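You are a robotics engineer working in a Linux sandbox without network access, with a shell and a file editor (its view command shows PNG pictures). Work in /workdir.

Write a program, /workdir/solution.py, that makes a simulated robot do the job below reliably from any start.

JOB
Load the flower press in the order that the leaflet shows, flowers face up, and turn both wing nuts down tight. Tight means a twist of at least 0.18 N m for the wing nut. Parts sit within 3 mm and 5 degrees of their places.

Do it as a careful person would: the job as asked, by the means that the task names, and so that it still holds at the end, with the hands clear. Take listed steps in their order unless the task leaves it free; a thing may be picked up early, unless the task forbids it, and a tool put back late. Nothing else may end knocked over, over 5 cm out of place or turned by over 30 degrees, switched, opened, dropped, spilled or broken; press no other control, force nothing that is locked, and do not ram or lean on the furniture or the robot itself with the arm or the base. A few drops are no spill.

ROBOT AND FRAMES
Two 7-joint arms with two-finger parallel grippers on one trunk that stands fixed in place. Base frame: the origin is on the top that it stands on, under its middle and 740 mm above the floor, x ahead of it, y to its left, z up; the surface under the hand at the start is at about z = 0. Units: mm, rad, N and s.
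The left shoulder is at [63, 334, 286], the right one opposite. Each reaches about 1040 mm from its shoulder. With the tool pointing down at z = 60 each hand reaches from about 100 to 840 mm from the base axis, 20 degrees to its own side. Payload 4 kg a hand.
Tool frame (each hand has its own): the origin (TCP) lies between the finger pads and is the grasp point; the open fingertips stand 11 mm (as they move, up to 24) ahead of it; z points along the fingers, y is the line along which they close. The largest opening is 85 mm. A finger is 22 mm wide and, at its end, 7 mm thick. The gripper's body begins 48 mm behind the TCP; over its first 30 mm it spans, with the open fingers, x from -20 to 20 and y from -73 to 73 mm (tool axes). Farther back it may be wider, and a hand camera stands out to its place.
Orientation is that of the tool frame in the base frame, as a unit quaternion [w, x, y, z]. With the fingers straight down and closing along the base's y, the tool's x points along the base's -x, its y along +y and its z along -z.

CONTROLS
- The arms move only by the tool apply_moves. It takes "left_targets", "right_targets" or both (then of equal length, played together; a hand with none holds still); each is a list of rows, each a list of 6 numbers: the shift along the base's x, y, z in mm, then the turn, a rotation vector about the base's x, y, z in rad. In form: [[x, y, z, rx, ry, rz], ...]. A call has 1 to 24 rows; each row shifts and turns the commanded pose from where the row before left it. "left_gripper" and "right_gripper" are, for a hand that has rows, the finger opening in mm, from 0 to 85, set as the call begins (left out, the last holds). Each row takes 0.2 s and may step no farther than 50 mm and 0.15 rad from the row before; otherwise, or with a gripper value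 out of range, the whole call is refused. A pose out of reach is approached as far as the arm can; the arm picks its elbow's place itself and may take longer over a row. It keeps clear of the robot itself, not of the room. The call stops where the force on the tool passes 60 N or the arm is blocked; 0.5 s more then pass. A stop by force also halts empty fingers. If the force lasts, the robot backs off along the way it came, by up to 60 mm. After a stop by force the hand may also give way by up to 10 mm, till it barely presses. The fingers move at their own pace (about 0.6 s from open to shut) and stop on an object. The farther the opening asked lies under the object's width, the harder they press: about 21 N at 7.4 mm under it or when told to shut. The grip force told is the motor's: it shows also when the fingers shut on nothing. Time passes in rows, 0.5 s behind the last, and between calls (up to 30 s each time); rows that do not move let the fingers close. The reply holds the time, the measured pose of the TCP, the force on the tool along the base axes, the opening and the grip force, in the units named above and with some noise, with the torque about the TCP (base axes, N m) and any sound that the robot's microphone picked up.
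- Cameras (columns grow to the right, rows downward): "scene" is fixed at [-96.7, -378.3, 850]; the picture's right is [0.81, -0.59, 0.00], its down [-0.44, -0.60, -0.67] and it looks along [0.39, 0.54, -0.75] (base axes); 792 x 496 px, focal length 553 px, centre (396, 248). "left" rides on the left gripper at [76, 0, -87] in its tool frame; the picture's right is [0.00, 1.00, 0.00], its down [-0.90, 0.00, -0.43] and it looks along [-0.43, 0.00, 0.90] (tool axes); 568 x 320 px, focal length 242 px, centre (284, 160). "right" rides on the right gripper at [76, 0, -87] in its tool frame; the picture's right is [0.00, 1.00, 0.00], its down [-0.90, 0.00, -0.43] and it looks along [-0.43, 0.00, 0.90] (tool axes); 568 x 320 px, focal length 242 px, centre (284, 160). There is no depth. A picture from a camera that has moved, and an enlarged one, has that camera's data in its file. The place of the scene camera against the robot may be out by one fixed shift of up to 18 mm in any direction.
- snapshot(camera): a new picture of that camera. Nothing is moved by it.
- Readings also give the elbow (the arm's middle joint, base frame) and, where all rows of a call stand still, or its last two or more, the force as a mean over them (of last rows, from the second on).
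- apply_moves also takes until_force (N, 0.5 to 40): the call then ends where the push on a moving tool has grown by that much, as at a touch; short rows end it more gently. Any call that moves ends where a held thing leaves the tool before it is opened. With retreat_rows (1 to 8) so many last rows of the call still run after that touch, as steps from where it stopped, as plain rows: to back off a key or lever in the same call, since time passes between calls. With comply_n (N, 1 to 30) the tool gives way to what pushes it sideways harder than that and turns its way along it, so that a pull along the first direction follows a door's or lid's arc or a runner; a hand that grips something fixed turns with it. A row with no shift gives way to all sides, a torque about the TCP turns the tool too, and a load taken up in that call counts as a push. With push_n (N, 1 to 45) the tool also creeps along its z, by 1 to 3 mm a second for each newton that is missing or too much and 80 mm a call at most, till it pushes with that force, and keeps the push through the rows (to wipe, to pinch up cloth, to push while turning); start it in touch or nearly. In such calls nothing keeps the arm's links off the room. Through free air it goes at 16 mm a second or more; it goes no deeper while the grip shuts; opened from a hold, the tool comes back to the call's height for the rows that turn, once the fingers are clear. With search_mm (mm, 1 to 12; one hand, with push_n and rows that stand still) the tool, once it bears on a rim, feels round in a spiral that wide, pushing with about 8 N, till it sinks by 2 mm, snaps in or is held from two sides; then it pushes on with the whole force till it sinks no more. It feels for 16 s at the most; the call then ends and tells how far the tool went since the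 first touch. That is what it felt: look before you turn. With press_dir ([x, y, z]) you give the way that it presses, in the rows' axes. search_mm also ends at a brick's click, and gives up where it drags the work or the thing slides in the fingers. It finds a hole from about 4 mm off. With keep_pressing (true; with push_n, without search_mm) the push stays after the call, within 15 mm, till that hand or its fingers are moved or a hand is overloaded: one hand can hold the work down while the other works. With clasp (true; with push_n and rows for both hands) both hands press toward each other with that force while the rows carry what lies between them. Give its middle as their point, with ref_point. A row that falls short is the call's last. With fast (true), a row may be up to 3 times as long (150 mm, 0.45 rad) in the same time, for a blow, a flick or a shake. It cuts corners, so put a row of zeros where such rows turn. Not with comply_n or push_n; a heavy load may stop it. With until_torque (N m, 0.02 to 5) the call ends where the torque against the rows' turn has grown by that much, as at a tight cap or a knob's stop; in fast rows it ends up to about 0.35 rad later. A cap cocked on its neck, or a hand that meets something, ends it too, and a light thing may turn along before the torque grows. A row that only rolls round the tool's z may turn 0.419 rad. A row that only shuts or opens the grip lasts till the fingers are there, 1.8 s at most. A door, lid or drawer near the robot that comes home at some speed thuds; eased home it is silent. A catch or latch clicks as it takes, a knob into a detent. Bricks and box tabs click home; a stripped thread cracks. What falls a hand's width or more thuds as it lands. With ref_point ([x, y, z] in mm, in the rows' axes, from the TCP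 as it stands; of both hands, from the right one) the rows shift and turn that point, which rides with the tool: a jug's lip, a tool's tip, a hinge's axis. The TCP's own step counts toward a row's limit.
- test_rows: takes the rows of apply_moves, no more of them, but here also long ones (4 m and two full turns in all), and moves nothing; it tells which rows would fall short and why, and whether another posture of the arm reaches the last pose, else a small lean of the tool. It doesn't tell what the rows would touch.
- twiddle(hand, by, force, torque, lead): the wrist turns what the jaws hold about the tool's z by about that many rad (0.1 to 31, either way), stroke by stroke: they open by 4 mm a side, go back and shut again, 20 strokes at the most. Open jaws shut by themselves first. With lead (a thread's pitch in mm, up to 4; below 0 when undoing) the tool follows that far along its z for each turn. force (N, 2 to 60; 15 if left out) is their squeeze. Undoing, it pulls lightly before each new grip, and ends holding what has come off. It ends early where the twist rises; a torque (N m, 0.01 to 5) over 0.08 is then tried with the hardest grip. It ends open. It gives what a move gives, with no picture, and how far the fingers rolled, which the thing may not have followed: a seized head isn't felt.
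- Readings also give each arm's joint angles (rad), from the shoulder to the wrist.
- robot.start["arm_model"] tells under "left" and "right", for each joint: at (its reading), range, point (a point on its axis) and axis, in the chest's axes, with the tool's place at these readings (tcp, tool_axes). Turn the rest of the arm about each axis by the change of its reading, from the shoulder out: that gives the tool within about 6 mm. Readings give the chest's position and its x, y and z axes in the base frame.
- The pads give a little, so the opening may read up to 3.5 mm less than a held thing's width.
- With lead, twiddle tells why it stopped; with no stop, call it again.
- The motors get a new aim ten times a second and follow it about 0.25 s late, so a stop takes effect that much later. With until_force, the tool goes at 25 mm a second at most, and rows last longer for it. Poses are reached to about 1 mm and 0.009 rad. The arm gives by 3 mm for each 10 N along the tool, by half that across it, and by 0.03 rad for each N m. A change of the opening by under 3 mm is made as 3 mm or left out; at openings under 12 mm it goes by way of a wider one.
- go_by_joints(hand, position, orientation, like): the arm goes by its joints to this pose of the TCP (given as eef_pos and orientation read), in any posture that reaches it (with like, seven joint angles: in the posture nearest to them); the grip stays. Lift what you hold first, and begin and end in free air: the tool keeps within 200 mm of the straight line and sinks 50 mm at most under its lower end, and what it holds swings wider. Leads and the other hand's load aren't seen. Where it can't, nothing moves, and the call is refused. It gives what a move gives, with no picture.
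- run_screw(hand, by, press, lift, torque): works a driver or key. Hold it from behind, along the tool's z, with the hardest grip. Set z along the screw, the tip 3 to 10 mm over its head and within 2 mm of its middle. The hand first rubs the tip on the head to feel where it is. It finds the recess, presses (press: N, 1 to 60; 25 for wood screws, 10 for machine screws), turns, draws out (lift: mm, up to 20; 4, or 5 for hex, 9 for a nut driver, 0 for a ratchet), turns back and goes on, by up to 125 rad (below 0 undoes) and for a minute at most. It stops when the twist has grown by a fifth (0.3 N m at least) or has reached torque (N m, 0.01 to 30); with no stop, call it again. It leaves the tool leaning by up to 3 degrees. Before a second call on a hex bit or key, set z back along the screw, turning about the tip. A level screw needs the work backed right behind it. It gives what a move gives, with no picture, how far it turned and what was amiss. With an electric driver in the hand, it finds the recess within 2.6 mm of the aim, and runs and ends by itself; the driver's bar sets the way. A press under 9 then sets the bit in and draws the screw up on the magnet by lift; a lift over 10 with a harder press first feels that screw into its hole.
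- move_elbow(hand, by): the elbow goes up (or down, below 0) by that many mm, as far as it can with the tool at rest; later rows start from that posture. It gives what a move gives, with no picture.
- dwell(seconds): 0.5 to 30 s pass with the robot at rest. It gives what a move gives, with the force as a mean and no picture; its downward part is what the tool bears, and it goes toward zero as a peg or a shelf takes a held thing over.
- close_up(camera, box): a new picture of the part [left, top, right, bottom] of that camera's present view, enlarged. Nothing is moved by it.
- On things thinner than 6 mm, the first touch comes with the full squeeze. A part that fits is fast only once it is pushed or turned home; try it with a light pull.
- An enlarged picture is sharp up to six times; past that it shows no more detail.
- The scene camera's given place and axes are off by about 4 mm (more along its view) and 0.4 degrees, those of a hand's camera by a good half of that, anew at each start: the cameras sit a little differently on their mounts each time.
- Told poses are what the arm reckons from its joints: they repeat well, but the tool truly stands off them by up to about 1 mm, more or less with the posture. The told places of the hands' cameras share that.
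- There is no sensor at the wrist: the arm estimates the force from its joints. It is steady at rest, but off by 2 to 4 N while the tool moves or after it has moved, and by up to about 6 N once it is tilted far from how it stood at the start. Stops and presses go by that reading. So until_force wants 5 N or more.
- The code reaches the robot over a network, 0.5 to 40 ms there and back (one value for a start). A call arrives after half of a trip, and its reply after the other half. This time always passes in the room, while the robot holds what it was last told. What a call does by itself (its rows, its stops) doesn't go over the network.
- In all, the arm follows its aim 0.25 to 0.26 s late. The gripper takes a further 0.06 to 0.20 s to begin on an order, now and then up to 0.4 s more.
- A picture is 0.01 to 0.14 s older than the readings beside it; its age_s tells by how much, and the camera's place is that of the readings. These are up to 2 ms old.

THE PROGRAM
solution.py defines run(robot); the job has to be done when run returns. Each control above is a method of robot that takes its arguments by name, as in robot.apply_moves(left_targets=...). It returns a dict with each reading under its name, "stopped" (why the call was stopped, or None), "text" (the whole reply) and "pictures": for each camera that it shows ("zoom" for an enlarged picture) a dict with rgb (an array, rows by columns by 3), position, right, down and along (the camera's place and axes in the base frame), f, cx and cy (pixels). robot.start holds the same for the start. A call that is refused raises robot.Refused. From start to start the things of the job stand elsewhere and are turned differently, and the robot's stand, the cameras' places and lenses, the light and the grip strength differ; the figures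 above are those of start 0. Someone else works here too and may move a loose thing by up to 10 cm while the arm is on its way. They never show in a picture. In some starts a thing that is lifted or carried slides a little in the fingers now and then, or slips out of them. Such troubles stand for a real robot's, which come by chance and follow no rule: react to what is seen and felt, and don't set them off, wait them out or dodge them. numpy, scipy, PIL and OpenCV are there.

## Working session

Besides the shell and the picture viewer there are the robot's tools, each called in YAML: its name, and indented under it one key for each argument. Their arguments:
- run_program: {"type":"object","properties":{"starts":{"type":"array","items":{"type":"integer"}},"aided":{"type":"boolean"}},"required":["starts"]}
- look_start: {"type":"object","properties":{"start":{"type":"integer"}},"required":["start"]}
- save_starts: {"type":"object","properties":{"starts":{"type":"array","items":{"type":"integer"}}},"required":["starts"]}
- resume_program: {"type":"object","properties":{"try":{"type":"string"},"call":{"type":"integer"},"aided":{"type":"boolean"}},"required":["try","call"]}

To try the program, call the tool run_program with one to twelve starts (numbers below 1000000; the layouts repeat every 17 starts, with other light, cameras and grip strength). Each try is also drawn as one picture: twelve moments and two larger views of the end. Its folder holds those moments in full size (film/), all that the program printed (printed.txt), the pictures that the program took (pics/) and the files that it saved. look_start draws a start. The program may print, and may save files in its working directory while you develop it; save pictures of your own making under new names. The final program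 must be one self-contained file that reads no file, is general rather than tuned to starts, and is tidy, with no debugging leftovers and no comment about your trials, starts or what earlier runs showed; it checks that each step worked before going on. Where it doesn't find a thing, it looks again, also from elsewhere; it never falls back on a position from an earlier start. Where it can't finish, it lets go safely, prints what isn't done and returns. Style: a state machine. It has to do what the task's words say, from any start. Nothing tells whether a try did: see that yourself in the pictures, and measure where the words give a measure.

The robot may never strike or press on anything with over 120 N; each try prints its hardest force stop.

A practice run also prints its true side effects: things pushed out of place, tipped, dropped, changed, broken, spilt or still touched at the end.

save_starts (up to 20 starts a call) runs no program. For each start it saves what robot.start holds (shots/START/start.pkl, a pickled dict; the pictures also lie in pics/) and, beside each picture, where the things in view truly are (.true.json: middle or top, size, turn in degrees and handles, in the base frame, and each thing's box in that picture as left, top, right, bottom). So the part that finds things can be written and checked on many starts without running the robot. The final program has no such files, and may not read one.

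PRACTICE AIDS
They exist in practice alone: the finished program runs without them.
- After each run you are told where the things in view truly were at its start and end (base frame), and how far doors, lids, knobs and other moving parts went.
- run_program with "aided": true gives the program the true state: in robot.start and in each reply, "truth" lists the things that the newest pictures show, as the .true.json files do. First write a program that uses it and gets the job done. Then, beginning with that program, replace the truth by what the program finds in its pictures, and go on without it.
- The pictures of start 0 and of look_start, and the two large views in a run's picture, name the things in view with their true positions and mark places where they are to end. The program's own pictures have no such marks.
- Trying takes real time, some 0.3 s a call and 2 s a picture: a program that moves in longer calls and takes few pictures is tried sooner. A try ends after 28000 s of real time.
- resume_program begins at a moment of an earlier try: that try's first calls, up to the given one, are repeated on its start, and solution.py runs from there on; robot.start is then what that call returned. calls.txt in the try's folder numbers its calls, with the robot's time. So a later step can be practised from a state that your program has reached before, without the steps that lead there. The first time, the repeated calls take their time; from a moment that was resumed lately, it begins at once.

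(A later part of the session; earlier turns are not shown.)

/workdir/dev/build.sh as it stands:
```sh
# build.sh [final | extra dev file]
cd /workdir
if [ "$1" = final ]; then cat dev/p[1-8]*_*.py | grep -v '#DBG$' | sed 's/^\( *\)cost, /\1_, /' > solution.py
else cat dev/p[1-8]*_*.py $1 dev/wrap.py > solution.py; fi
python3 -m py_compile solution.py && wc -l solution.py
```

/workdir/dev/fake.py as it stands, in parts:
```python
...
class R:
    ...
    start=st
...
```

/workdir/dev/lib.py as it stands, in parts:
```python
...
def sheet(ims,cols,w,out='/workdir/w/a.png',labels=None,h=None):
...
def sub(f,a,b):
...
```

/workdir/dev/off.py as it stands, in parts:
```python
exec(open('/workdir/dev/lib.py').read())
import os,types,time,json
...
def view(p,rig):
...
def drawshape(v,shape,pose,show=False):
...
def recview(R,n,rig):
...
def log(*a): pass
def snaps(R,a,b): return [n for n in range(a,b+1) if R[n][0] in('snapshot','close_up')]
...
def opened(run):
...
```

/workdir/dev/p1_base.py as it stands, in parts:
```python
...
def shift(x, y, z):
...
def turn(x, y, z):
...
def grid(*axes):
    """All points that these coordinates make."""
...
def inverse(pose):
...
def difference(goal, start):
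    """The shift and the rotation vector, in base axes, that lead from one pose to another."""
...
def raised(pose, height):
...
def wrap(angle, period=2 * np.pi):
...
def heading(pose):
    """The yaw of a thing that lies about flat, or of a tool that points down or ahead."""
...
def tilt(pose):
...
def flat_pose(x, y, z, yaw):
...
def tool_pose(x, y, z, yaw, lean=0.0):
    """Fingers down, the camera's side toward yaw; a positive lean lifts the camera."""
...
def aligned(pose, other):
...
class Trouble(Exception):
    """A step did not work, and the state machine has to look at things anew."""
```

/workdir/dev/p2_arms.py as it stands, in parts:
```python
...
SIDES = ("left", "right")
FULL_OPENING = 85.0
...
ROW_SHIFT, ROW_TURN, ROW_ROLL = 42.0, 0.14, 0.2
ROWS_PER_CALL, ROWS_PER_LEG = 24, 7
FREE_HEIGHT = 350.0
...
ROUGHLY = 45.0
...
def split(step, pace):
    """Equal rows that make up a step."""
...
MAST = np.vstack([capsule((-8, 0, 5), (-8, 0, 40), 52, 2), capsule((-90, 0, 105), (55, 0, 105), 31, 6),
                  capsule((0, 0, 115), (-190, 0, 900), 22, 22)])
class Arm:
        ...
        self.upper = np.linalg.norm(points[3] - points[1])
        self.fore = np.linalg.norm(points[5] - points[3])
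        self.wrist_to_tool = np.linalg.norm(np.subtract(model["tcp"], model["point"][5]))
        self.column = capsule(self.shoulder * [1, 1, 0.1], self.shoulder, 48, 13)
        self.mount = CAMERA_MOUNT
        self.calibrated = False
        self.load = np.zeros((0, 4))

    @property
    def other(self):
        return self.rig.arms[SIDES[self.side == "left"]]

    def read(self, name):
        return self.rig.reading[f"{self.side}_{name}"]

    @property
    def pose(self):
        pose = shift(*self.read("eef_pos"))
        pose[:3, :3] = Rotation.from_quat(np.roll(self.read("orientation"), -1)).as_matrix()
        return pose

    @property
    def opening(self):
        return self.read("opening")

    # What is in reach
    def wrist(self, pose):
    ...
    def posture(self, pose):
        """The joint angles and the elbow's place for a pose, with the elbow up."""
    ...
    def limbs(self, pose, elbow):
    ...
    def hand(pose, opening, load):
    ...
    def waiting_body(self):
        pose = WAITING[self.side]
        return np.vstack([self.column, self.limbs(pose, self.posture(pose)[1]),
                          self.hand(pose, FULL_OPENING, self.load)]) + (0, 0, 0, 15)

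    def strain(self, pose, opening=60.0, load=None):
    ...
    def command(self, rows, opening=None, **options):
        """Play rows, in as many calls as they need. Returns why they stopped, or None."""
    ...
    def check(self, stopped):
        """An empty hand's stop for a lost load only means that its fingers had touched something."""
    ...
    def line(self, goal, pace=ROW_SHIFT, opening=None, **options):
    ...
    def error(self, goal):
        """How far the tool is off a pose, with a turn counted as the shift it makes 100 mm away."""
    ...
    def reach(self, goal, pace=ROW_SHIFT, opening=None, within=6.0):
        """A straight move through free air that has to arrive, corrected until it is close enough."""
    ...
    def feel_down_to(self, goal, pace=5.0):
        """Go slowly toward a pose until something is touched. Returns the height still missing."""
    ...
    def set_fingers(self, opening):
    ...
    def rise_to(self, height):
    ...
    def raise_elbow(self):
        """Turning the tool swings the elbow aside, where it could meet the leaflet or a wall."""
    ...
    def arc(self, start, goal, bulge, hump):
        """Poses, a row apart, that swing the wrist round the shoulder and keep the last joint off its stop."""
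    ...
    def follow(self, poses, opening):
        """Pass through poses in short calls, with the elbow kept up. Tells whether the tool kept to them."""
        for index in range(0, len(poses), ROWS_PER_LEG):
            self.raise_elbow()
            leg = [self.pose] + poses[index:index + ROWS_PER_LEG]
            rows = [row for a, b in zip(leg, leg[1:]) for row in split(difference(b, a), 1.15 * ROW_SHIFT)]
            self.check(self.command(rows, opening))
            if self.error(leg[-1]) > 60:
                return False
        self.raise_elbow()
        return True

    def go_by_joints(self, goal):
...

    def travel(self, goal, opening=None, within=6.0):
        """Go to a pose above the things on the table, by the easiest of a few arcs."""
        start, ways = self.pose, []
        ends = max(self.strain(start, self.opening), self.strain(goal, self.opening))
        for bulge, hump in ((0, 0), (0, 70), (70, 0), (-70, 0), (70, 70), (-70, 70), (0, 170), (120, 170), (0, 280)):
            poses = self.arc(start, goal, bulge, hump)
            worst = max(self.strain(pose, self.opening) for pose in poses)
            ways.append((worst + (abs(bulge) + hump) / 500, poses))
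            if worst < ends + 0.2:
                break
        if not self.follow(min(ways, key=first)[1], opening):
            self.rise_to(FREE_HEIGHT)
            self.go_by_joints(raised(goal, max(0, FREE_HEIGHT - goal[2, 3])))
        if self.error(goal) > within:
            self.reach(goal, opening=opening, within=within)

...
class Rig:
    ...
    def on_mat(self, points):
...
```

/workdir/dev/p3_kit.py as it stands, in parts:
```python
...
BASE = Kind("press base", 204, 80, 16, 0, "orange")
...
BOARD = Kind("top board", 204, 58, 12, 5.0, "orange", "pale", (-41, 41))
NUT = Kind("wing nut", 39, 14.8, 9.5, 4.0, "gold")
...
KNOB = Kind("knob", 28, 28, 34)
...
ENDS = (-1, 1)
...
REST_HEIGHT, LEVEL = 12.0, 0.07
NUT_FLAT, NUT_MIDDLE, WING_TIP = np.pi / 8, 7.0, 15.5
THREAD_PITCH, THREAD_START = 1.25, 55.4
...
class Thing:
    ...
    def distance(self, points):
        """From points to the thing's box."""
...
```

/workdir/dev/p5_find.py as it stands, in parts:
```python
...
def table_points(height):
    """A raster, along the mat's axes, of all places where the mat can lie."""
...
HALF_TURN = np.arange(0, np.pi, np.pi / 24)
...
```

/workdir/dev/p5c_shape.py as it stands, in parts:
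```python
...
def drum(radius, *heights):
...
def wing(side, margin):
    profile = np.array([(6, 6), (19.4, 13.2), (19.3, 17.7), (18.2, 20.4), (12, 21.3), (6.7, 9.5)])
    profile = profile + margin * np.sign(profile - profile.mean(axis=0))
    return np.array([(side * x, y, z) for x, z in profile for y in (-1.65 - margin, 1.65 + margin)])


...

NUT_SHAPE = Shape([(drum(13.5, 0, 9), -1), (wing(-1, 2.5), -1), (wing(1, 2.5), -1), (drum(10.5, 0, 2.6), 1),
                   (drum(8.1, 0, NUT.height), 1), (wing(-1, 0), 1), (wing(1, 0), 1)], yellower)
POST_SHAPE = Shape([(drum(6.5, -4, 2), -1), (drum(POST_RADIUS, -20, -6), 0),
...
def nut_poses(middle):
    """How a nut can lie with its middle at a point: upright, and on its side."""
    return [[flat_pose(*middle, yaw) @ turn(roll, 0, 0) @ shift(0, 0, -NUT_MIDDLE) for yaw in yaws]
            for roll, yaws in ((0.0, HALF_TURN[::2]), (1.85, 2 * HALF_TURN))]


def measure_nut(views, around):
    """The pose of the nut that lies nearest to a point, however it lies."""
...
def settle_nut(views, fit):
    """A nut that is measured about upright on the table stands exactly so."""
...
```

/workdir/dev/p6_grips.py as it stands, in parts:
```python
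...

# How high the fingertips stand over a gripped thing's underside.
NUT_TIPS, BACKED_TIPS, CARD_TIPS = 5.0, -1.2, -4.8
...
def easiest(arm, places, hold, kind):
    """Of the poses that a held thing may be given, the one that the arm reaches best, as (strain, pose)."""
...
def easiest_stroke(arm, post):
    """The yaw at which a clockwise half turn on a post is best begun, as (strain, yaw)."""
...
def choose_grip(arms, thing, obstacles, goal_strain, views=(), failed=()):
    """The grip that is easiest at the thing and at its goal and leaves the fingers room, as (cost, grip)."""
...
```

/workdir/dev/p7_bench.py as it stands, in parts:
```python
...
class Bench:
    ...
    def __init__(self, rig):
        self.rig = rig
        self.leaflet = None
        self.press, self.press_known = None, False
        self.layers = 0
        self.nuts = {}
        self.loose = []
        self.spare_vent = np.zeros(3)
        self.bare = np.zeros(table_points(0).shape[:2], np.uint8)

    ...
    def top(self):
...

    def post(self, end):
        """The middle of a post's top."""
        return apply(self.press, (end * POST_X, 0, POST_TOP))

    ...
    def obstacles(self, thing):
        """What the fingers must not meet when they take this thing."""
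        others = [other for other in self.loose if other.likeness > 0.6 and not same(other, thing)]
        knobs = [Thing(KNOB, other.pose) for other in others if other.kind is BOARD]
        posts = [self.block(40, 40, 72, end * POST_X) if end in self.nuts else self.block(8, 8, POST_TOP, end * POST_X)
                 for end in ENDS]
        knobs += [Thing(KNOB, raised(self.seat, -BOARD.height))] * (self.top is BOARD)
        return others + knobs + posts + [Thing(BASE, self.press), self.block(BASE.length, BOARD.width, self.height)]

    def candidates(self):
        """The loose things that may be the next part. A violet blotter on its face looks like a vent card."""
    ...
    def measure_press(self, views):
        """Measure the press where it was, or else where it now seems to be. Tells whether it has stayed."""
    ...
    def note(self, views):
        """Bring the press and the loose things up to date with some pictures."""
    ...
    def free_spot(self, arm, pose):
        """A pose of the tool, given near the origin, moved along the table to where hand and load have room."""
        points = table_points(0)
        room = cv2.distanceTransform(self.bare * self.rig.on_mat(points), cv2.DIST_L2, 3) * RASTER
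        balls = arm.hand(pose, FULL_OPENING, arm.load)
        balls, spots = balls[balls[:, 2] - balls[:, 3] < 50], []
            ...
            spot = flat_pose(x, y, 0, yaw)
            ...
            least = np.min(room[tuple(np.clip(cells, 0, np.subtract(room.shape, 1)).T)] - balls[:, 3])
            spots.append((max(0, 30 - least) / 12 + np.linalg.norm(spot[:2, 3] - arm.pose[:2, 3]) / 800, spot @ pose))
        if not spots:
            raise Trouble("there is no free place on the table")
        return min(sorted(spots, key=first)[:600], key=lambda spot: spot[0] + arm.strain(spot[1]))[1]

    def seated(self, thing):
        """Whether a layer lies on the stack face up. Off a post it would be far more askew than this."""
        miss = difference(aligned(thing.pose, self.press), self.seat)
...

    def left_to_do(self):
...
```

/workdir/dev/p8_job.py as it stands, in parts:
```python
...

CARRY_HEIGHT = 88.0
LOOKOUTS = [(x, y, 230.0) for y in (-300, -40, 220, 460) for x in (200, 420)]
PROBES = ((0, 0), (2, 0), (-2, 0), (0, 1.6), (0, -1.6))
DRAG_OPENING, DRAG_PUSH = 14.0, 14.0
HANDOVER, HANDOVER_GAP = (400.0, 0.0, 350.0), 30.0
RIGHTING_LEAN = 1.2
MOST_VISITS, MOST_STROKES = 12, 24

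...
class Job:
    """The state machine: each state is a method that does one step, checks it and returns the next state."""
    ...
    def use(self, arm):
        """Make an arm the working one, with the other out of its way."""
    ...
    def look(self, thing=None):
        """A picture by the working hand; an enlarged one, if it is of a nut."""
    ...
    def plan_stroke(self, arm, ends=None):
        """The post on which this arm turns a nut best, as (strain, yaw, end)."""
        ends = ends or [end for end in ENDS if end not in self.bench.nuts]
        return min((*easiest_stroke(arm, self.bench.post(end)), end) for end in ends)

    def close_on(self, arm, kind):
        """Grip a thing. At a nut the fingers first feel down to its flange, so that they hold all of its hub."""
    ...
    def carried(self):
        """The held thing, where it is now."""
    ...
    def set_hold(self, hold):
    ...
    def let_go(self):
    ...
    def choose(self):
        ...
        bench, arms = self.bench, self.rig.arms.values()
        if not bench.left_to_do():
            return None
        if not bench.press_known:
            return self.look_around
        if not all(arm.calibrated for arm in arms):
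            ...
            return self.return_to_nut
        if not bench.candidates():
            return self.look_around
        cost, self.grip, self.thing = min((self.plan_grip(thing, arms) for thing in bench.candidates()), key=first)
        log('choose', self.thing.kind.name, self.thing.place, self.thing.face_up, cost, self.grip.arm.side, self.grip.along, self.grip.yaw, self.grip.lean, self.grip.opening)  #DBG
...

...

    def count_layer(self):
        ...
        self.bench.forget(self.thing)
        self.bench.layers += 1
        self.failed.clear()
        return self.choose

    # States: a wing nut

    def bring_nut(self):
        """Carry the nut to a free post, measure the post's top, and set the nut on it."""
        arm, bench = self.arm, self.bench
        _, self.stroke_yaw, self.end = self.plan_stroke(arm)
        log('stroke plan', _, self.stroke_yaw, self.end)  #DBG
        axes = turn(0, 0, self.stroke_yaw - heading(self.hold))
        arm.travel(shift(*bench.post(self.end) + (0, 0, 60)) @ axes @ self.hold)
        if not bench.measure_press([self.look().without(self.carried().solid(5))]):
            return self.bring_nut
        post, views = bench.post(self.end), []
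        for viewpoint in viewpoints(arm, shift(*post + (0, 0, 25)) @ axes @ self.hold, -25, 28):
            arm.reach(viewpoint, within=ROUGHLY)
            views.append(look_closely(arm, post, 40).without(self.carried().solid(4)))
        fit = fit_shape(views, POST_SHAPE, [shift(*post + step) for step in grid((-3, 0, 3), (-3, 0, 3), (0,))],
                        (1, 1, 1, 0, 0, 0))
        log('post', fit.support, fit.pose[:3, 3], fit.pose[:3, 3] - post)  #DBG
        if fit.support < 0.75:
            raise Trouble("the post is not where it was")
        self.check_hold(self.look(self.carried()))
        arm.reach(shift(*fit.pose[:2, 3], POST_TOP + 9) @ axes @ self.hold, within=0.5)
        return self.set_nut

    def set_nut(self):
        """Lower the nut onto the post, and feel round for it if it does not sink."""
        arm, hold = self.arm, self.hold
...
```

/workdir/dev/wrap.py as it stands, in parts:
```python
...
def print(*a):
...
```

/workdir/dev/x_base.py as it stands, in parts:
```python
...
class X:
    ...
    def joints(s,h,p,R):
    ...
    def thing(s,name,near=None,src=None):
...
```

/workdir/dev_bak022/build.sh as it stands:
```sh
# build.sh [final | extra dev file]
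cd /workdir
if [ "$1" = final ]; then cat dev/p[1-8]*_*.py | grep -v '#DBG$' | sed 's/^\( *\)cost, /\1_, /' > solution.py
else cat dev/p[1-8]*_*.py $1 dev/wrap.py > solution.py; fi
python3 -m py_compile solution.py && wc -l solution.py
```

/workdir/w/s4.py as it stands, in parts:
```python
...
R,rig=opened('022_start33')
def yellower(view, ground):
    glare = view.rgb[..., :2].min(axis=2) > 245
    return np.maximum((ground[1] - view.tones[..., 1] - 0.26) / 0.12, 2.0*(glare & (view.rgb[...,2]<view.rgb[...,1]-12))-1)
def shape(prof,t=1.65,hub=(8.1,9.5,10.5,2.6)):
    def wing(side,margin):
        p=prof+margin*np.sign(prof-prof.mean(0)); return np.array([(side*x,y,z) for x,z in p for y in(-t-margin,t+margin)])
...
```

View /workdir/w/a.png

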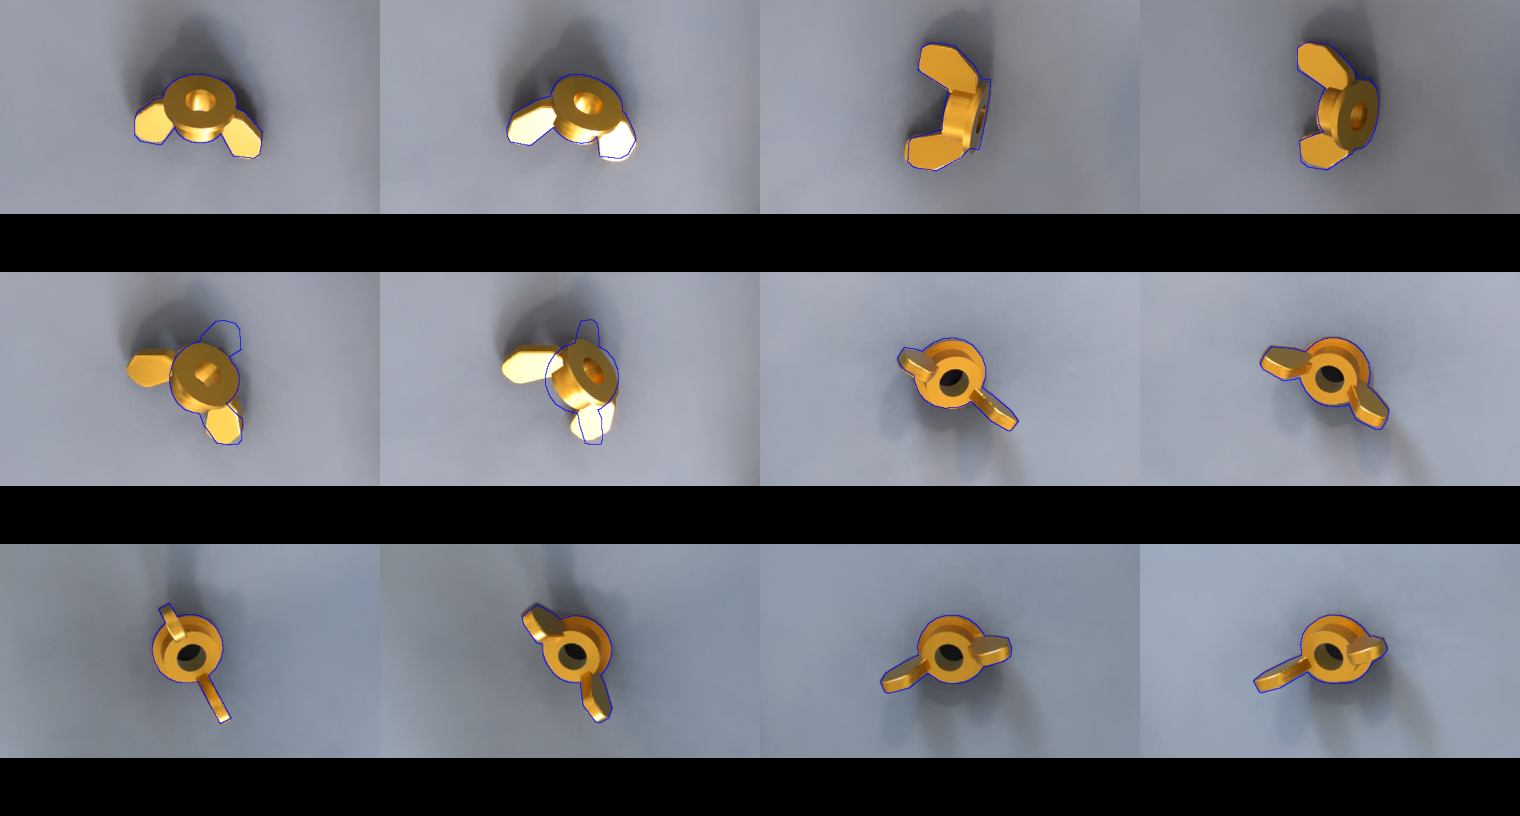

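```bash
cd /workdir
python3 - <<'E'
exec(open('dev/lib.py').read())
sub('p5c',"profile = np.array([(6, 6), (19.4, 13.2), (19.3, 17.7), (18.2, 20.4), (12, 21.3), (6.7, 9.5)])",
 "profile = np.array([(7.5, 2), (13.8, 4.9), (19.1, 11.7), (19.2, 18.4), (17.8, 20.6), (11.3, 21.2), (5.8, 9.4)])")
sub('p5c',"""def yellower(view, ground):
    return (ground[1] - view.tones[..., 1] - 0.26) / 0.12
""","""def yellower(view, ground):
    \"\"\"Brass is yellower than what it lies on, or else it glares.\"\"\"
    glare = (view.rgb[..., :2].min(axis=2) > 245) & (view.rgb[..., 2] < view.rgb[..., 1] - 12)
    return np.where(glare, 1.0, (ground[1] - view.tones[..., 1] - 0.26) / 0.12)
""")
sub('p5c',"(drum(10.5, 0, 2.6), 1),\n                   (drum(8.1, 0, NUT.height), 1)","(drum(10.5, 0, 3), 1),\n                   (drum(7.5, 0, 10.5), 1)")
sub('p5c',"""    \"\"\"How a nut can lie with its middle at a point: upright, and on its side.\"\"\"
    return [[flat_pose(*middle, yaw) @ turn(roll, 0, 0) @ shift(0, 0, -NUT_MIDDLE) for yaw in yaws]
            for roll, yaws in ((0.0, HALF_TURN[::2]), (1.85, 2 * HALF_TURN))]
""","""    \"\"\"How a nut can lie with its middle near a point: upright, and on its side.\"\"\"
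    return [[flat_pose(*middle + step, yaw) @ turn(roll, 0, 0) @ shift(0, 0, -NUT_MIDDLE)
             for yaw in yaws for step in grid((-3, 0, 3), (-3, 0, 3), (0,))]
            for roll, yaws in ((0.0, HALF_TURN[::2]), (TOPPLED, 2 * HALF_TURN))]
""")
sub('p3',"NUT_FLAT, NUT_MIDDLE, WING_TIP = np.pi / 8, 7.0, 15.5","NUT_FLAT, NUT_MIDDLE, WING_TIP, TOPPLED = np.pi / 8, 7.0, 15.5, 2.0")
E
cat > dev/tnut.py <<'E'
exec(open('/workdir/dev/off.py').read())
import re
ims=[]
for run in sys.argv[1:]:
    R,rig=opened(run); L=open(f'/workdir/runs/{run}/log.txt').read().split('\n'); state=None
    for l in L:
        if ' STATE ' in l: state=l.split()[-1]
        if 'measure wing nut' in l and state=='examine':
            n=int(l.split()[0]); ns=[m for m in snaps(R,n-30,n) if R[m][0]=='close_up'][-2:]; V=[recview(R,m,rig) for m in ns]
            old=np.array(re.findall(r'\[([^\]]*)\]',l)[0].split(),float); t0=time.time()
            f=settle_nut(V,measure_nut(V,np.r_[old[:2],7]))
            print(run,n,l.split()[5],re.findall(r'\[([^\]]*)\]',l)[1],'->','%.2f'%f.support,f.pose[:3,3]-old*[1,1,0],np.degrees([heading(f.pose),tilt(f.pose)]).round(),'%.1fs'%(time.time()-t0),flush=True)
            if f.support<.8 or tilt(f.pose)>.5: ims+=[drawshape(v,NUT_SHAPE,f.pose) for v in V]
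if ims: sheet(ims,4,380,h=272,out='/workdir/w/n%s.png'%sys.argv[1][-2:])
E
(python3 dev/tnut.py 022_start33 022_start24 022_start21 022_start31 022_start32 > w/pa.txt 2>&1 & python3 dev/tnut.py 022_start19 022_start22 022_start26 022_start29 022_start20 022_start28 021_start10 021_start1 021_start13 > w/pb.txt 2>&1; wait); cat w/pa.txt w/pb.txt
```

```text
022_start33 345 0.89 36.3  0.  -> 0.88 [-0.18  0.04  0.  ] [37.  0.] 0.9s
022_start33 377 0.69 51.69  0.   -> 0.83 [ 5.3  -2.71  9.69] [-122.  115.] 0.9s
022_start33 407 0.88 6.84 0.   -> 0.89 [0.09 0.19 0.  ] [7. 0.] 1.0s
022_start33 433 0.72 150.5  122.46 -> 0.92 [-0.21 -1.4   8.17] [148. 113.] 0.8s
022_start33 482 0.93 83.91  0.   -> 0.93 [ 0.09 -0.15  0.  ] [84.  0.] 1.0s
022_start33 881 0.71 -153.05  115.61 -> 0.93 [0.86 0.31 9.86] [-152.  115.] 0.9s
022_start24 338 0.91 123.08   0.   -> 0.92 [0.04 0.07 0.  ] [123.   0.] 1.0s
022_start24 363 0.90 123.65   0.   -> 0.92 [-0.    0.07  0.  ] [124.   0.] 1.0s
022_start24 765 0.92 26.63  0.   -> 0.90 [0.04 0.   0.  ] [27.  0.] 1.0s
022_start21 282 0.91 113.84   0.   -> 0.90 [-0.02 -0.01  0.  ] [114.   0.] 1.0s
022_start21 310 0.90 113.27   0.   -> 0.90 [ 0.02 -0.05  0.  ] [113.   0.] 1.0s
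022_start21 685 0.90 47.01  0.   -> 0.88 [-0.03 -0.03  0.  ] [47.  0.] 1.0s
022_start31 294 0.91 39.7  0.  -> 0.90 [-0.04 -0.07  0.  ] [40.  0.] 1.1s
022_start31 680 0.93 84.99  0.   -> 0.93 [-0.07  0.06  0.  ] [85.  0.] 1.1s
022_start31 705 0.92 81.95  0.   -> 0.92 [-0.09 -0.07  0.  ] [81.  0.] 1.0s
022_start32 340 0.90 140.66   0.   -> 0.86 [0.23 0.13 0.  ] [141.   0.] 1.0s
022_start32 699 0.90 106.65   0.   -> 0.89 [ 0.03 -0.09  0.  ] [107.   0.] 0.8s
022_start19 306 0.91 150.93   0.   -> 0.89 [ 0.11 -0.    0.  ] [151.   0.] 0.9s
022_start19 674 0.93 71.42  0.   -> 0.94 [0.06 0.07 0.  ] [71.  0.] 1.1s
022_start22 302 0.92 11.63  0.   -> 0.94 [-0.06  0.04  0.  ] [11.  0.] 1.0s
022_start22 697 0.91 116.42   0.   -> 0.92 [ 0.03 -0.01  0.  ] [116.   0.] 1.0s
022_start26 296 0.87 152.51   0.   -> 0.85 [0.02 0.04 0.  ] [153.   0.] 1.0s
022_start26 671 0.88 92.15  0.   -> 0.88 [-0.46 -0.18  0.  ] [91.  0.] 0.9s
022_start29 311 0.89 151.72   0.   -> 0.86 [-0.05  0.11  0.  ] [152.   0.] 1.1s
022_start29 671 0.85 156.23   0.   -> 0.83 [-0.09  0.11  0.  ] [155.   0.] 1.1s
022_start20 307 0.92 74.79  0.   -> 0.94 [0.02 0.09 0.  ] [75.  0.] 1.0s
022_start20 679 0.91 -3.15  0.   -> 0.90 [-0.1   0.08  0.  ] [-4.  0.] 1.0s
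022_start28 301 0.91 102.14   0.   -> 0.90 [-0.03 -0.12  0.  ] [102.   0.] 1.0s
022_start28 666 0.90 129.49   0.   -> 0.92 [0.03 0.01 0.  ] [130.   0.] 1.2s
021_start10 345 0.92 48.8  0.  -> 0.92 [ 0.05 -0.04  0.  ] [49.  0.] 0.9s
021_start10 362 0.92 44.5  0.  -> 0.90 [-0.01  0.04  0.  ] [44.  0.] 1.0s
021_start10 770 0.93 17.15  0.   -> 0.92 [-0.17 -0.07  0.  ] [17.  0.] 0.9s
021_start1 313 0.89 164.79   0.   -> 0.88 [ 0.05 -0.02  0.  ] [164.   0.] 0.9s
021_start1 752 0.88 139.15   0.   -> 0.86 [0.2  0.13 0.  ] [140.   0.] 1.1s
021_start1 784 0.89 146.71   0.   -> 0.88 [-0.04 -0.07  0.  ] [147.   0.] 1.1s
021_start13 338 0.91 39.77  0.   -> 0.89 [-0.04  0.05  0.  ] [40.  0.] 1.0s
021_start13 761 0.91 -6.3  0.  -> 0.90 [-0.02  0.05  0.  ] [-6.  0.] 1.1s
```

```bash
cd /workdir && python3 - <<'E'
exec(open('dev/lib.py').read())
# column unpadded
sub('p2',"""        return np.vstack([self.column, self.limbs(pose, self.posture(pose)[1]),
                          self.hand(pose, FULL_OPENING, self.load)]) + (0, 0, 0, 15)
""","""        balls = np.vstack([self.limbs(pose, self.posture(pose)[1]), self.hand(pose, FULL_OPENING, self.load)])
        return np.vstack([self.column, balls + (0, 0, 0, 15)])
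""")
# retrace + route
sub('p2',"""        \"\"\"Pass through poses in short calls, with the elbow kept up. Tells whether the tool kept to them.\"\"\"
        for index in range(0, len(poses), ROWS_PER_LEG):
            self.raise_elbow()
            leg = [self.pose] + poses[index:index + ROWS_PER_LEG]
            rows = [row for a, b in zip(leg, leg[1:]) for row in split(difference(b, a), 1.15 * ROW_SHIFT)]
            self.check(self.command(rows, opening))
            if self.error(leg[-1]) > 60:
                return False
        self.raise_elbow()
        return True
""","""        \"\"\"Pass through poses in short calls, with the elbow kept up. Returns how many the tool has kept to.\"\"\"
        for index in range(0, len(poses), ROWS_PER_LEG):
            self.raise_elbow()
            leg = [self.pose] + poses[index:index + ROWS_PER_LEG]
            rows = [row for a, b in zip(leg, leg[1:]) for row in split(difference(b, a), 1.15 * ROW_SHIFT)]
            self.check(self.command(rows, opening))
            if self.error(leg[-1]) > 60:
                return index
        self.raise_elbow()
        return len(poses)
""")
sub('p2',"""    def travel(self, goal, opening=None, within=6.0):
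        \"\"\"Go to a pose above the things on the table, by the easiest of a few arcs.\"\"\"
        start, ways = self.pose, []
""","""    def route(self, goal):
        \"\"\"The easiest of a few arcs to a pose above the things on the table, as (cost, poses).\"\"\"
        start, ways = self.pose, []
""")
sub('p2',"""        if not self.follow(min(ways, key=first)[1], opening):
            self.rise_to(FREE_HEIGHT)
""","""        return min(ways, key=first)

    def travel(self, goal, opening=None, within=6.0):
        \"\"\"Go by an arc. Where the arm gets stuck, it comes back the same way and goes by its joints.\"\"\"
        start, poses = self.pose, self.route(goal)[1]
        passed = self.follow(poses, opening)
        if passed < len(poses):
            self.follow(poses[:passed][::-1] + [start], opening)
            self.rise_to(FREE_HEIGHT)
""")
sub('p7',"""            spots.append((max(0, 30 - least) / 12 + np.linalg.norm(spot[:2, 3] - arm.pose[:2, 3]) / 800, spot @ pose))
        if not spots:
            raise Trouble("there is no free place on the table")
        return min(sorted(spots, key=first)[:600], key=lambda spot: spot[0] + arm.strain(spot[1]))[1]
""","""            way = np.linalg.norm(spot[:2, 3] - self.press[:2, 3]) + arm.error(spot @ pose)
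            spots.append((max(0, 30 - least) / 12 + way / 800, spot @ pose))
        if not spots:
            raise Trouble("there is no free place on the table")
        spots = sorted(((cost + arm.strain(spot), spot) for cost, spot in sorted(spots, key=first)[:2000]), key=first)
        return min(spots[:8], key=lambda spot: spot[0] + arm.route(raised(spot[1], CARRY_HEIGHT))[0])[1]
""")
sub('p8',"CARRY_HEIGHT = 88.0\n","")
sub('p6',"# How high the fingertips stand over","# How high a thing's underside is carried, to pass over the posts and the knob.\nCARRY_HEIGHT = 88.0\n\n# How high the fingertips stand over")
# slide
sub('p7',"""        self.press, self.press_known = None, False
""","""        self.press, self.press_known, self.home = None, False, None
""")
sub('p7',"""    def post(self, end):
""","""    @property
    def top_layer(self):
        return Thing(self.top, raised(self.seat, -self.top.height))

    @property
    def free_ends(self):
        return [end for end in ENDS if end not in self.nuts]

    def post(self, end):
""")
sub('p7',"knobs += [Thing(KNOB, raised(self.seat, -BOARD.height))] * (self.top is BOARD)","knobs += [Thing(KNOB, self.top_layer.pose)] * (self.top is BOARD)")
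sub('p7',"""    def seated(self, thing):
""","""    def better_place(self):
        \"\"\"Where the closed press should be slid, or None: to give a hand room at a post, and in the end back.\"\"\"
        def cost(step):
            strain = min(easiest_stroke(arm, self.post(end) + step)[0] for arm in arms for end in self.free_ends)
            room = np.min(Thing(BASE, shift(*step) @ self.press).distance(others[:, :3]) - others[:, 3])
            return strain + np.linalg.norm(step) / 80 + max(0.0, 12 - room) / 6 * step.any()

        if not self.free_ends:
            stray = difference(aligned(self.press, self.home), self.home)
            return aligned(self.home, self.press) if np.linalg.norm(stray[:2]) > 30 or abs(stray[5]) > 0.3 else None
        arms = self.rig.arms.values()
        others = np.vstack([MAST, self.rig.furniture, *(arm.column for arm in arms),
                            *((*nut.place, NUT.length / 2) for nut in self.loose if nut.likeness > 0.6)])
        if (present := cost(np.zeros(3))) < 1.2:
            return None
        step = min(grid(*[range(-60, 61, 20)] * 2, (0,)), key=cost)
        return shift(*step) @ self.press if cost(step) < present - 0.5 else None

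    def seated(self, thing):
""")
sub('p8',"""        ends = ends or [end for end in ENDS if end not in self.bench.nuts]
        return min((*easiest_stroke(arm, self.bench.post(end)), end) for end in ends)
""","""        return min((*easiest_stroke(arm, self.bench.post(end)), end) for end in ends or self.bench.free_ends)
""")
sub('p8',"""        if not bench.left_to_do():
            return None
        if not bench.press_known:
""","""        if not bench.press_known:
""")
sub('p8',"""        if not bench.candidates():
            return self.look_around
        cost, self.grip""","""        if bench.top is BOARD and bench.better_place() is not None:
            return self.slide_press
        if not bench.left_to_do():
            return None
        if not bench.candidates():
            return self.look_around
        cost, self.grip""")
sub('p8',"""        self.bench.layers += 1
""","""        self.bench.layers += 1
        self.bench.home = self.bench.press
""")
sub('p8',"""    # States: a wing nut

""","""    # States: a wing nut

    def slide_press(self):
        \"\"\"Slide the press over the mat by its top board.\"\"\"
        bench, goal = self.bench, self.bench.better_place()
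        board, way = bench.top_layer, goal @ inverse(bench.press)
        cost, grip = choose_grip(self.rig.arms.values(), board, bench.obstacles(board),
                                 lambda arm, hold: arm.strain(way @ board.pose @ hold))
        log('slide', cost, grip.arm.side, grip.along, grip.lean, goal[:3, 3] - bench.press[:3, 3])  #DBG
        arm = self.use(grip.arm)
        arm.travel(grip.pose(board, 100), grip.opening)
        if bench.measure_press([self.look()]):
            arm.reach(grip.pose(bench.top_layer, 30), within=2.0)
            if arm.feel_down_to(grip.pose(bench.top_layer)) > 6:
                raise Trouble("a finger meets something beside the top board")
            self.close_on(arm, BOARD)
            grasp = inverse(bench.press) @ arm.pose
            arm.line(goal @ grasp, pace=5.0, until_force=SLIDING_FORCE)
            press = arm.pose @ inverse(grasp)
            bench.press = flat_pose(*press[:2, 3], 0, heading(press))
            self.let_go()
            arm.reach(raised(arm.pose, 100), pace=25.0)
            bench.measure_press([self.look()])
        return self.choose

""")
sub('p8',"DRAG_OPENING, DRAG_PUSH = 14.0, 14.0","DRAG_OPENING, DRAG_PUSH, SLIDING_FORCE = 14.0, 14.0, 15.0")
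E
cat > w/s5.py <<'E'
exec(open('/workdir/dev/off.py').read())
R,rig=opened('022_start17'); job=Job(types.SimpleNamespace(start=R[0][2])); job.rig=job.bench.rig=rig; b=job.bench
b.press=flat_pose(190,170,0,np.radians(131)); b.layers=6; b.nuts={-1:True}; b.loose=[Thing(NUT,shift(128,93,0))]
t0=time.time(); g=b.better_place(); print(g[:3,3],time.time()-t0); b.press=g; print([job.plan_stroke(a) for a in rig.arms.values()], b.better_place())
R,rig=opened('022_start33'); job=Job(types.SimpleNamespace(start=R[0][2])); job.rig=job.bench.rig=rig; b=job.bench
b.press=flat_pose(331.7,141.4,0,np.radians(-89)); b.press_known=True; b.layers=6
b.note([recview(R,n,rig) for n in snaps(R,460,470)])
for n,s in ((891,'right'),(445,'left')):
    rig.reading=R[n][2]; arm=rig.arms[s]; t0=time.time()
    p=b.free_spot(arm,tool_pose(0,0,26,0,1.2)); print(p[:3,3],heading(p),arm.wrist(p),arm.strain(p),arm.route(raised(p,88))[0],arm.posture(p)[0],time.time()-t0)
E
python3 w/s5.py
```

```text
[230. 110.   0.] 1.6466519832611084
[(np.float64(3.1388519966909705), np.float64(0.0), 1), (np.float64(0.02478193538551379), np.float64(2.0943951023931953), 1)] None
[ -2.01 171.01  26.  ] 3.141592653589793 [286.45 171.01 138.15] 2.1903896099267204 0.34775940835118124 [ 1.15  1.26  0.    1.39 -1.03  1.43  2.69] 3.346561908721924
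[ 231.51 -336.72   26.  ] -2.617993877991495 [ 481.33 -192.48  138.15] 2.1001023357433577 0.4954797342509673 [ 0.89  1.48  0.    0.73 -1.18  1.47  2.22] 4.912927865982056
```

```bash
cd /workdir && cat > w/s6.py <<'E'
exec(open('/workdir/dev/off.py').read())
R,rig=opened('022_start33'); job=Job(types.SimpleNamespace(start=R[0][2])); job.rig=job.bench.rig=rig; b=job.bench
b.press=flat_pose(331.7,141.4,0,np.radians(-89)); b.press_known=True; b.layers=6
b.note([recview(R,n,rig) for n in snaps(R,460,470)])
P=table_points(0); room=cv2.distanceTransform(b.bare*rig.on_mat(P),cv2.DIST_L2,3)*8
for s in SIDES:
    arm=rig.arms[s]; print(s)
    for x in range(640,0,-80):
        print('%4d'%x,' '.join('%3.1f@%-4d'%min((min(9.9,arm.strain(tool_pose(x,y,26,np.radians(yaw),1.2))-1.8),yaw) for yaw in range(-150,181,30)) for y in range(400,-401,-80)))
sheet([np.rot90(np.clip(room*3,0,255))[:,::-1]],1,900,h=540)
E
python3 w/s6.py
```

```text
left
 640 2.8@-60  3.4@-60  4.7@-90  3.2@-90  6.0@30   4.2@30   0.8@30   1.4@0    0.8@0    1.9@0    6.0@-90 
 560 2.2@-90  4.8@-90  4.3@60   4.3@60   4.1@30   2.0@30   0.5@30   0.4@30   0.8@0    0.7@0    2.3@-90 
 480 2.3@-30  3.9@30   2.5@30   1.5@60   0.6@60   0.1@60   0.3@30   0.2@30   0.7@0    0.6@0    2.2@-90 
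 400 1.0@-120 1.2@-60  0.9@90   0.7@90   0.6@60   0.2@60   0.3@30   1.3@0    0.8@-120 0.5@-120 1.1@-120
 320 1.3@-120 0.7@-60  1.1@30   0.9@-90  0.8@90   0.4@60   1.6@60   1.1@0    0.1@-150 0.8@-120 0.7@-120
 240 0.8@90   0.8@-60  0.7@-90  1.3@-90  1.1@60   0.7@180  0.3@180  0.4@-150 0.2@-150 0.2@-150 1.1@-120
 160 1.6@120  2.0@150  1.3@-120 0.7@-120 0.9@-120 0.9@150  0.5@180  0.1@180  0.5@-150 0.6@-150 1.0@-150
  80 2.3@-120 4.3@150  2.0@120  0.8@-150 0.8@-150 1.2@150  0.5@150  0.3@180  3.6@-150 9.2@-150 9.9@-150
right
 640 4.8@-30  7.4@-60  7.0@0    4.8@90   4.7@90   3.0@90   2.4@90   2.2@-30  0.5@-60  0.9@-60  2.6@-90 
 560 6.5@30   5.6@0    5.1@0    4.6@-30  4.8@-30  2.8@120  0.4@120  0.4@-60  0.9@-60  0.8@-90  1.6@-90 
 480 3.9@-30  1.6@0    1.2@0    0.8@-30  0.4@-30  0.2@-60  0.3@-60  0.3@-90  0.5@-90  0.7@-90  1.3@-90 
 400 2.1@120  1.3@120  0.8@120  0.6@120  0.3@-30  0.2@150  0.4@150  0.7@150  0.9@-90  0.9@-120 1.2@-60 
 320 0.7@120  0.8@120  1.1@120  1.1@0    0.4@150  0.4@-60  0.8@-90  1.1@-90  1.1@-30  0.7@-60  1.4@-90 
 240 1.1@120  0.2@150  0.2@150  0.4@150  0.5@180  0.7@180  1.1@180  1.5@-90  1.7@-120 1.1@-60  0.8@-90 
 160 1.0@150  0.6@150  0.5@150  0.1@180  0.5@180  0.9@-150 0.9@120  1.2@0    2.0@-120 2.0@-150 1.6@-120
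  80 9.9@-150 9.1@150  3.6@150  0.3@180  0.5@-150 1.2@-150 0.8@150  0.8@150  2.0@-120 4.3@-150 4.6@180 
```

View /workdir/w/a.png

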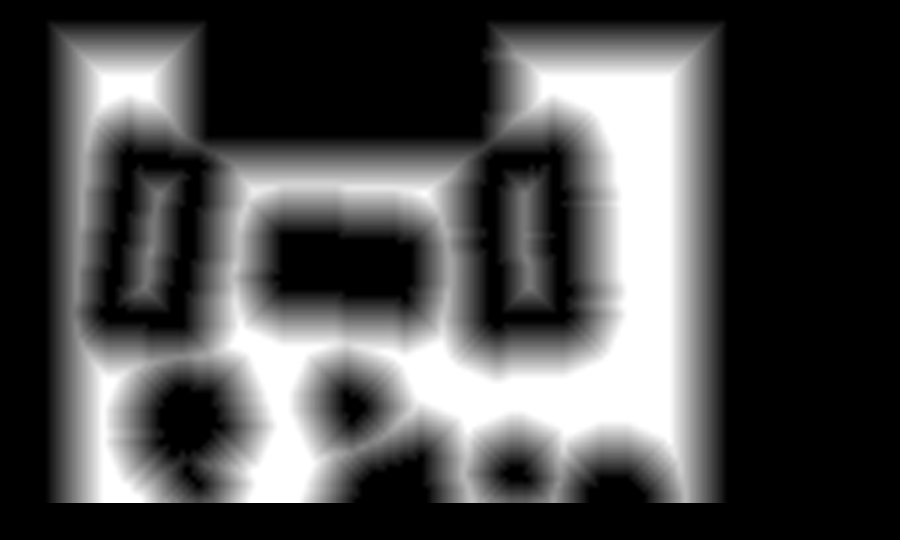

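```bash
cd /workdir && python3 - <<'E'
exec(open('dev/lib.py').read())
sub('p7',"""            way = np.linalg.norm(spot[:2, 3] - self.press[:2, 3]) + arm.error(spot @ pose)
            spots.append((max(0, 30 - least) / 12 + way / 800, spot @ pose))
""","""            cramped = max(0, 20 - least) / 10 + max(0, 160 - x) / 80
            spots.append((cramped + arm.error(spot @ pose) / 800, spot @ pose))
""")
sub('p8',"RIGHTING_LEAN = 1.2\n","RIGHTING_LEAN = 1.25\n")
E
sed -i 's/0,1.2)); print/0,1.25)); print/' w/s5.py; python3 w/s5.py
cat > dev/drop.py <<'E'


# dev only: make carried things fall at a random place near the press (starts 100 and up; the number is told by the hand's start pose)
_bring = {'bring_layer': Job.bring_layer, 'bring_nut': Job.bring_nut}
DROPPED = collections.Counter()
def _dropper(name):
    def state(self):
        key = self.bench.layers, len(self.bench.nuts)
        seed = int(abs(self.rig.robot.start['left_eef_pos'][0] * 10 + self.rig.robot.start['right_eef_pos'][1] * 1000))
        chosen = np.random.default_rng(seed).permutation(8)[:DROPS]
        if sum(key) in chosen and DROPPED[key] < 1:
            DROPPED[key] += 1
            rng = np.random.default_rng(seed + 1 + sum(key))
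            here = self.carried().pose
            for _ in range(40):
                share = rng.uniform(0, 1.1)
                xy = here[:2, 3] * (1 - share) + self.bench.press[:2, 3] * share + rng.uniform(-25, 25, 2)
                above = flat_pose(*xy, rng.uniform(92, 125), heading(here) + share * wrap(heading(self.bench.press) - heading(here), np.pi) + rng.uniform(-.2, .2))
                above = above @ turn(rng.uniform(-.25, .25), rng.uniform(-.15, .15), 0)
                s, above = easiest(self.arm, [above], self.hold, self.thing.kind)
                if s < 0.7: break
            if s < 0.7: self.arm.travel(above @ self.hold, within=ROUGHLY)
            log('DROP', self.thing.kind.name, above[:3, 3], (inverse(self.bench.press) @ above)[:3, 3])
            self.arm.command([[0, rng.uniform(-12, 12), 0, 0, 0, 0]] * 3, self.arm.opening + 4)
            self.arm.set_fingers(80)
            self.set_hold(None)
            raise Trouble('dropped on purpose')
        return _bring[name](self)
    state.__name__ = name
    return state
DROPS = 3
Job.bring_layer, Job.bring_nut = _dropper('bring_layer'), _dropper('bring_nut')
E
sh dev/build.sh && python3 dev/fake.py 2>&1 | tail -2
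```

```text
[230. 110.   0.] 1.8585498332977295
[(np.float64(3.1388519966909705), np.float64(0.0), 1), (np.float64(0.02478193538551379), np.float64(2.0943951023931953), 1)] None
[174.29 -54.46  26.  ] 2.0943951023931953 [ 321.15 -308.82  123.59] 2.8007861285434013 2.3158086646262364 [ 0.08  1.29  0.    2.32 -1.32  1.09 -2.66] 4.366289854049683
[ 231.51 -336.72   26.  ] -2.617993877991495 [ 485.87 -189.86  123.59] 2.4803495265691793 0.6349552019165294 [ 0.88  1.51  0.    0.7  -1.22  1.51  2.23] 5.144228458404541
2124 solution.py
   0    0 measure vent card 0.99 0.41 [ 407.25 -274.11   15.72] [103.56   0.28] True
   0    0 choose wing nut [167.69 121.83   0.  ] True 0.85 right 0 2.75 0 40
```

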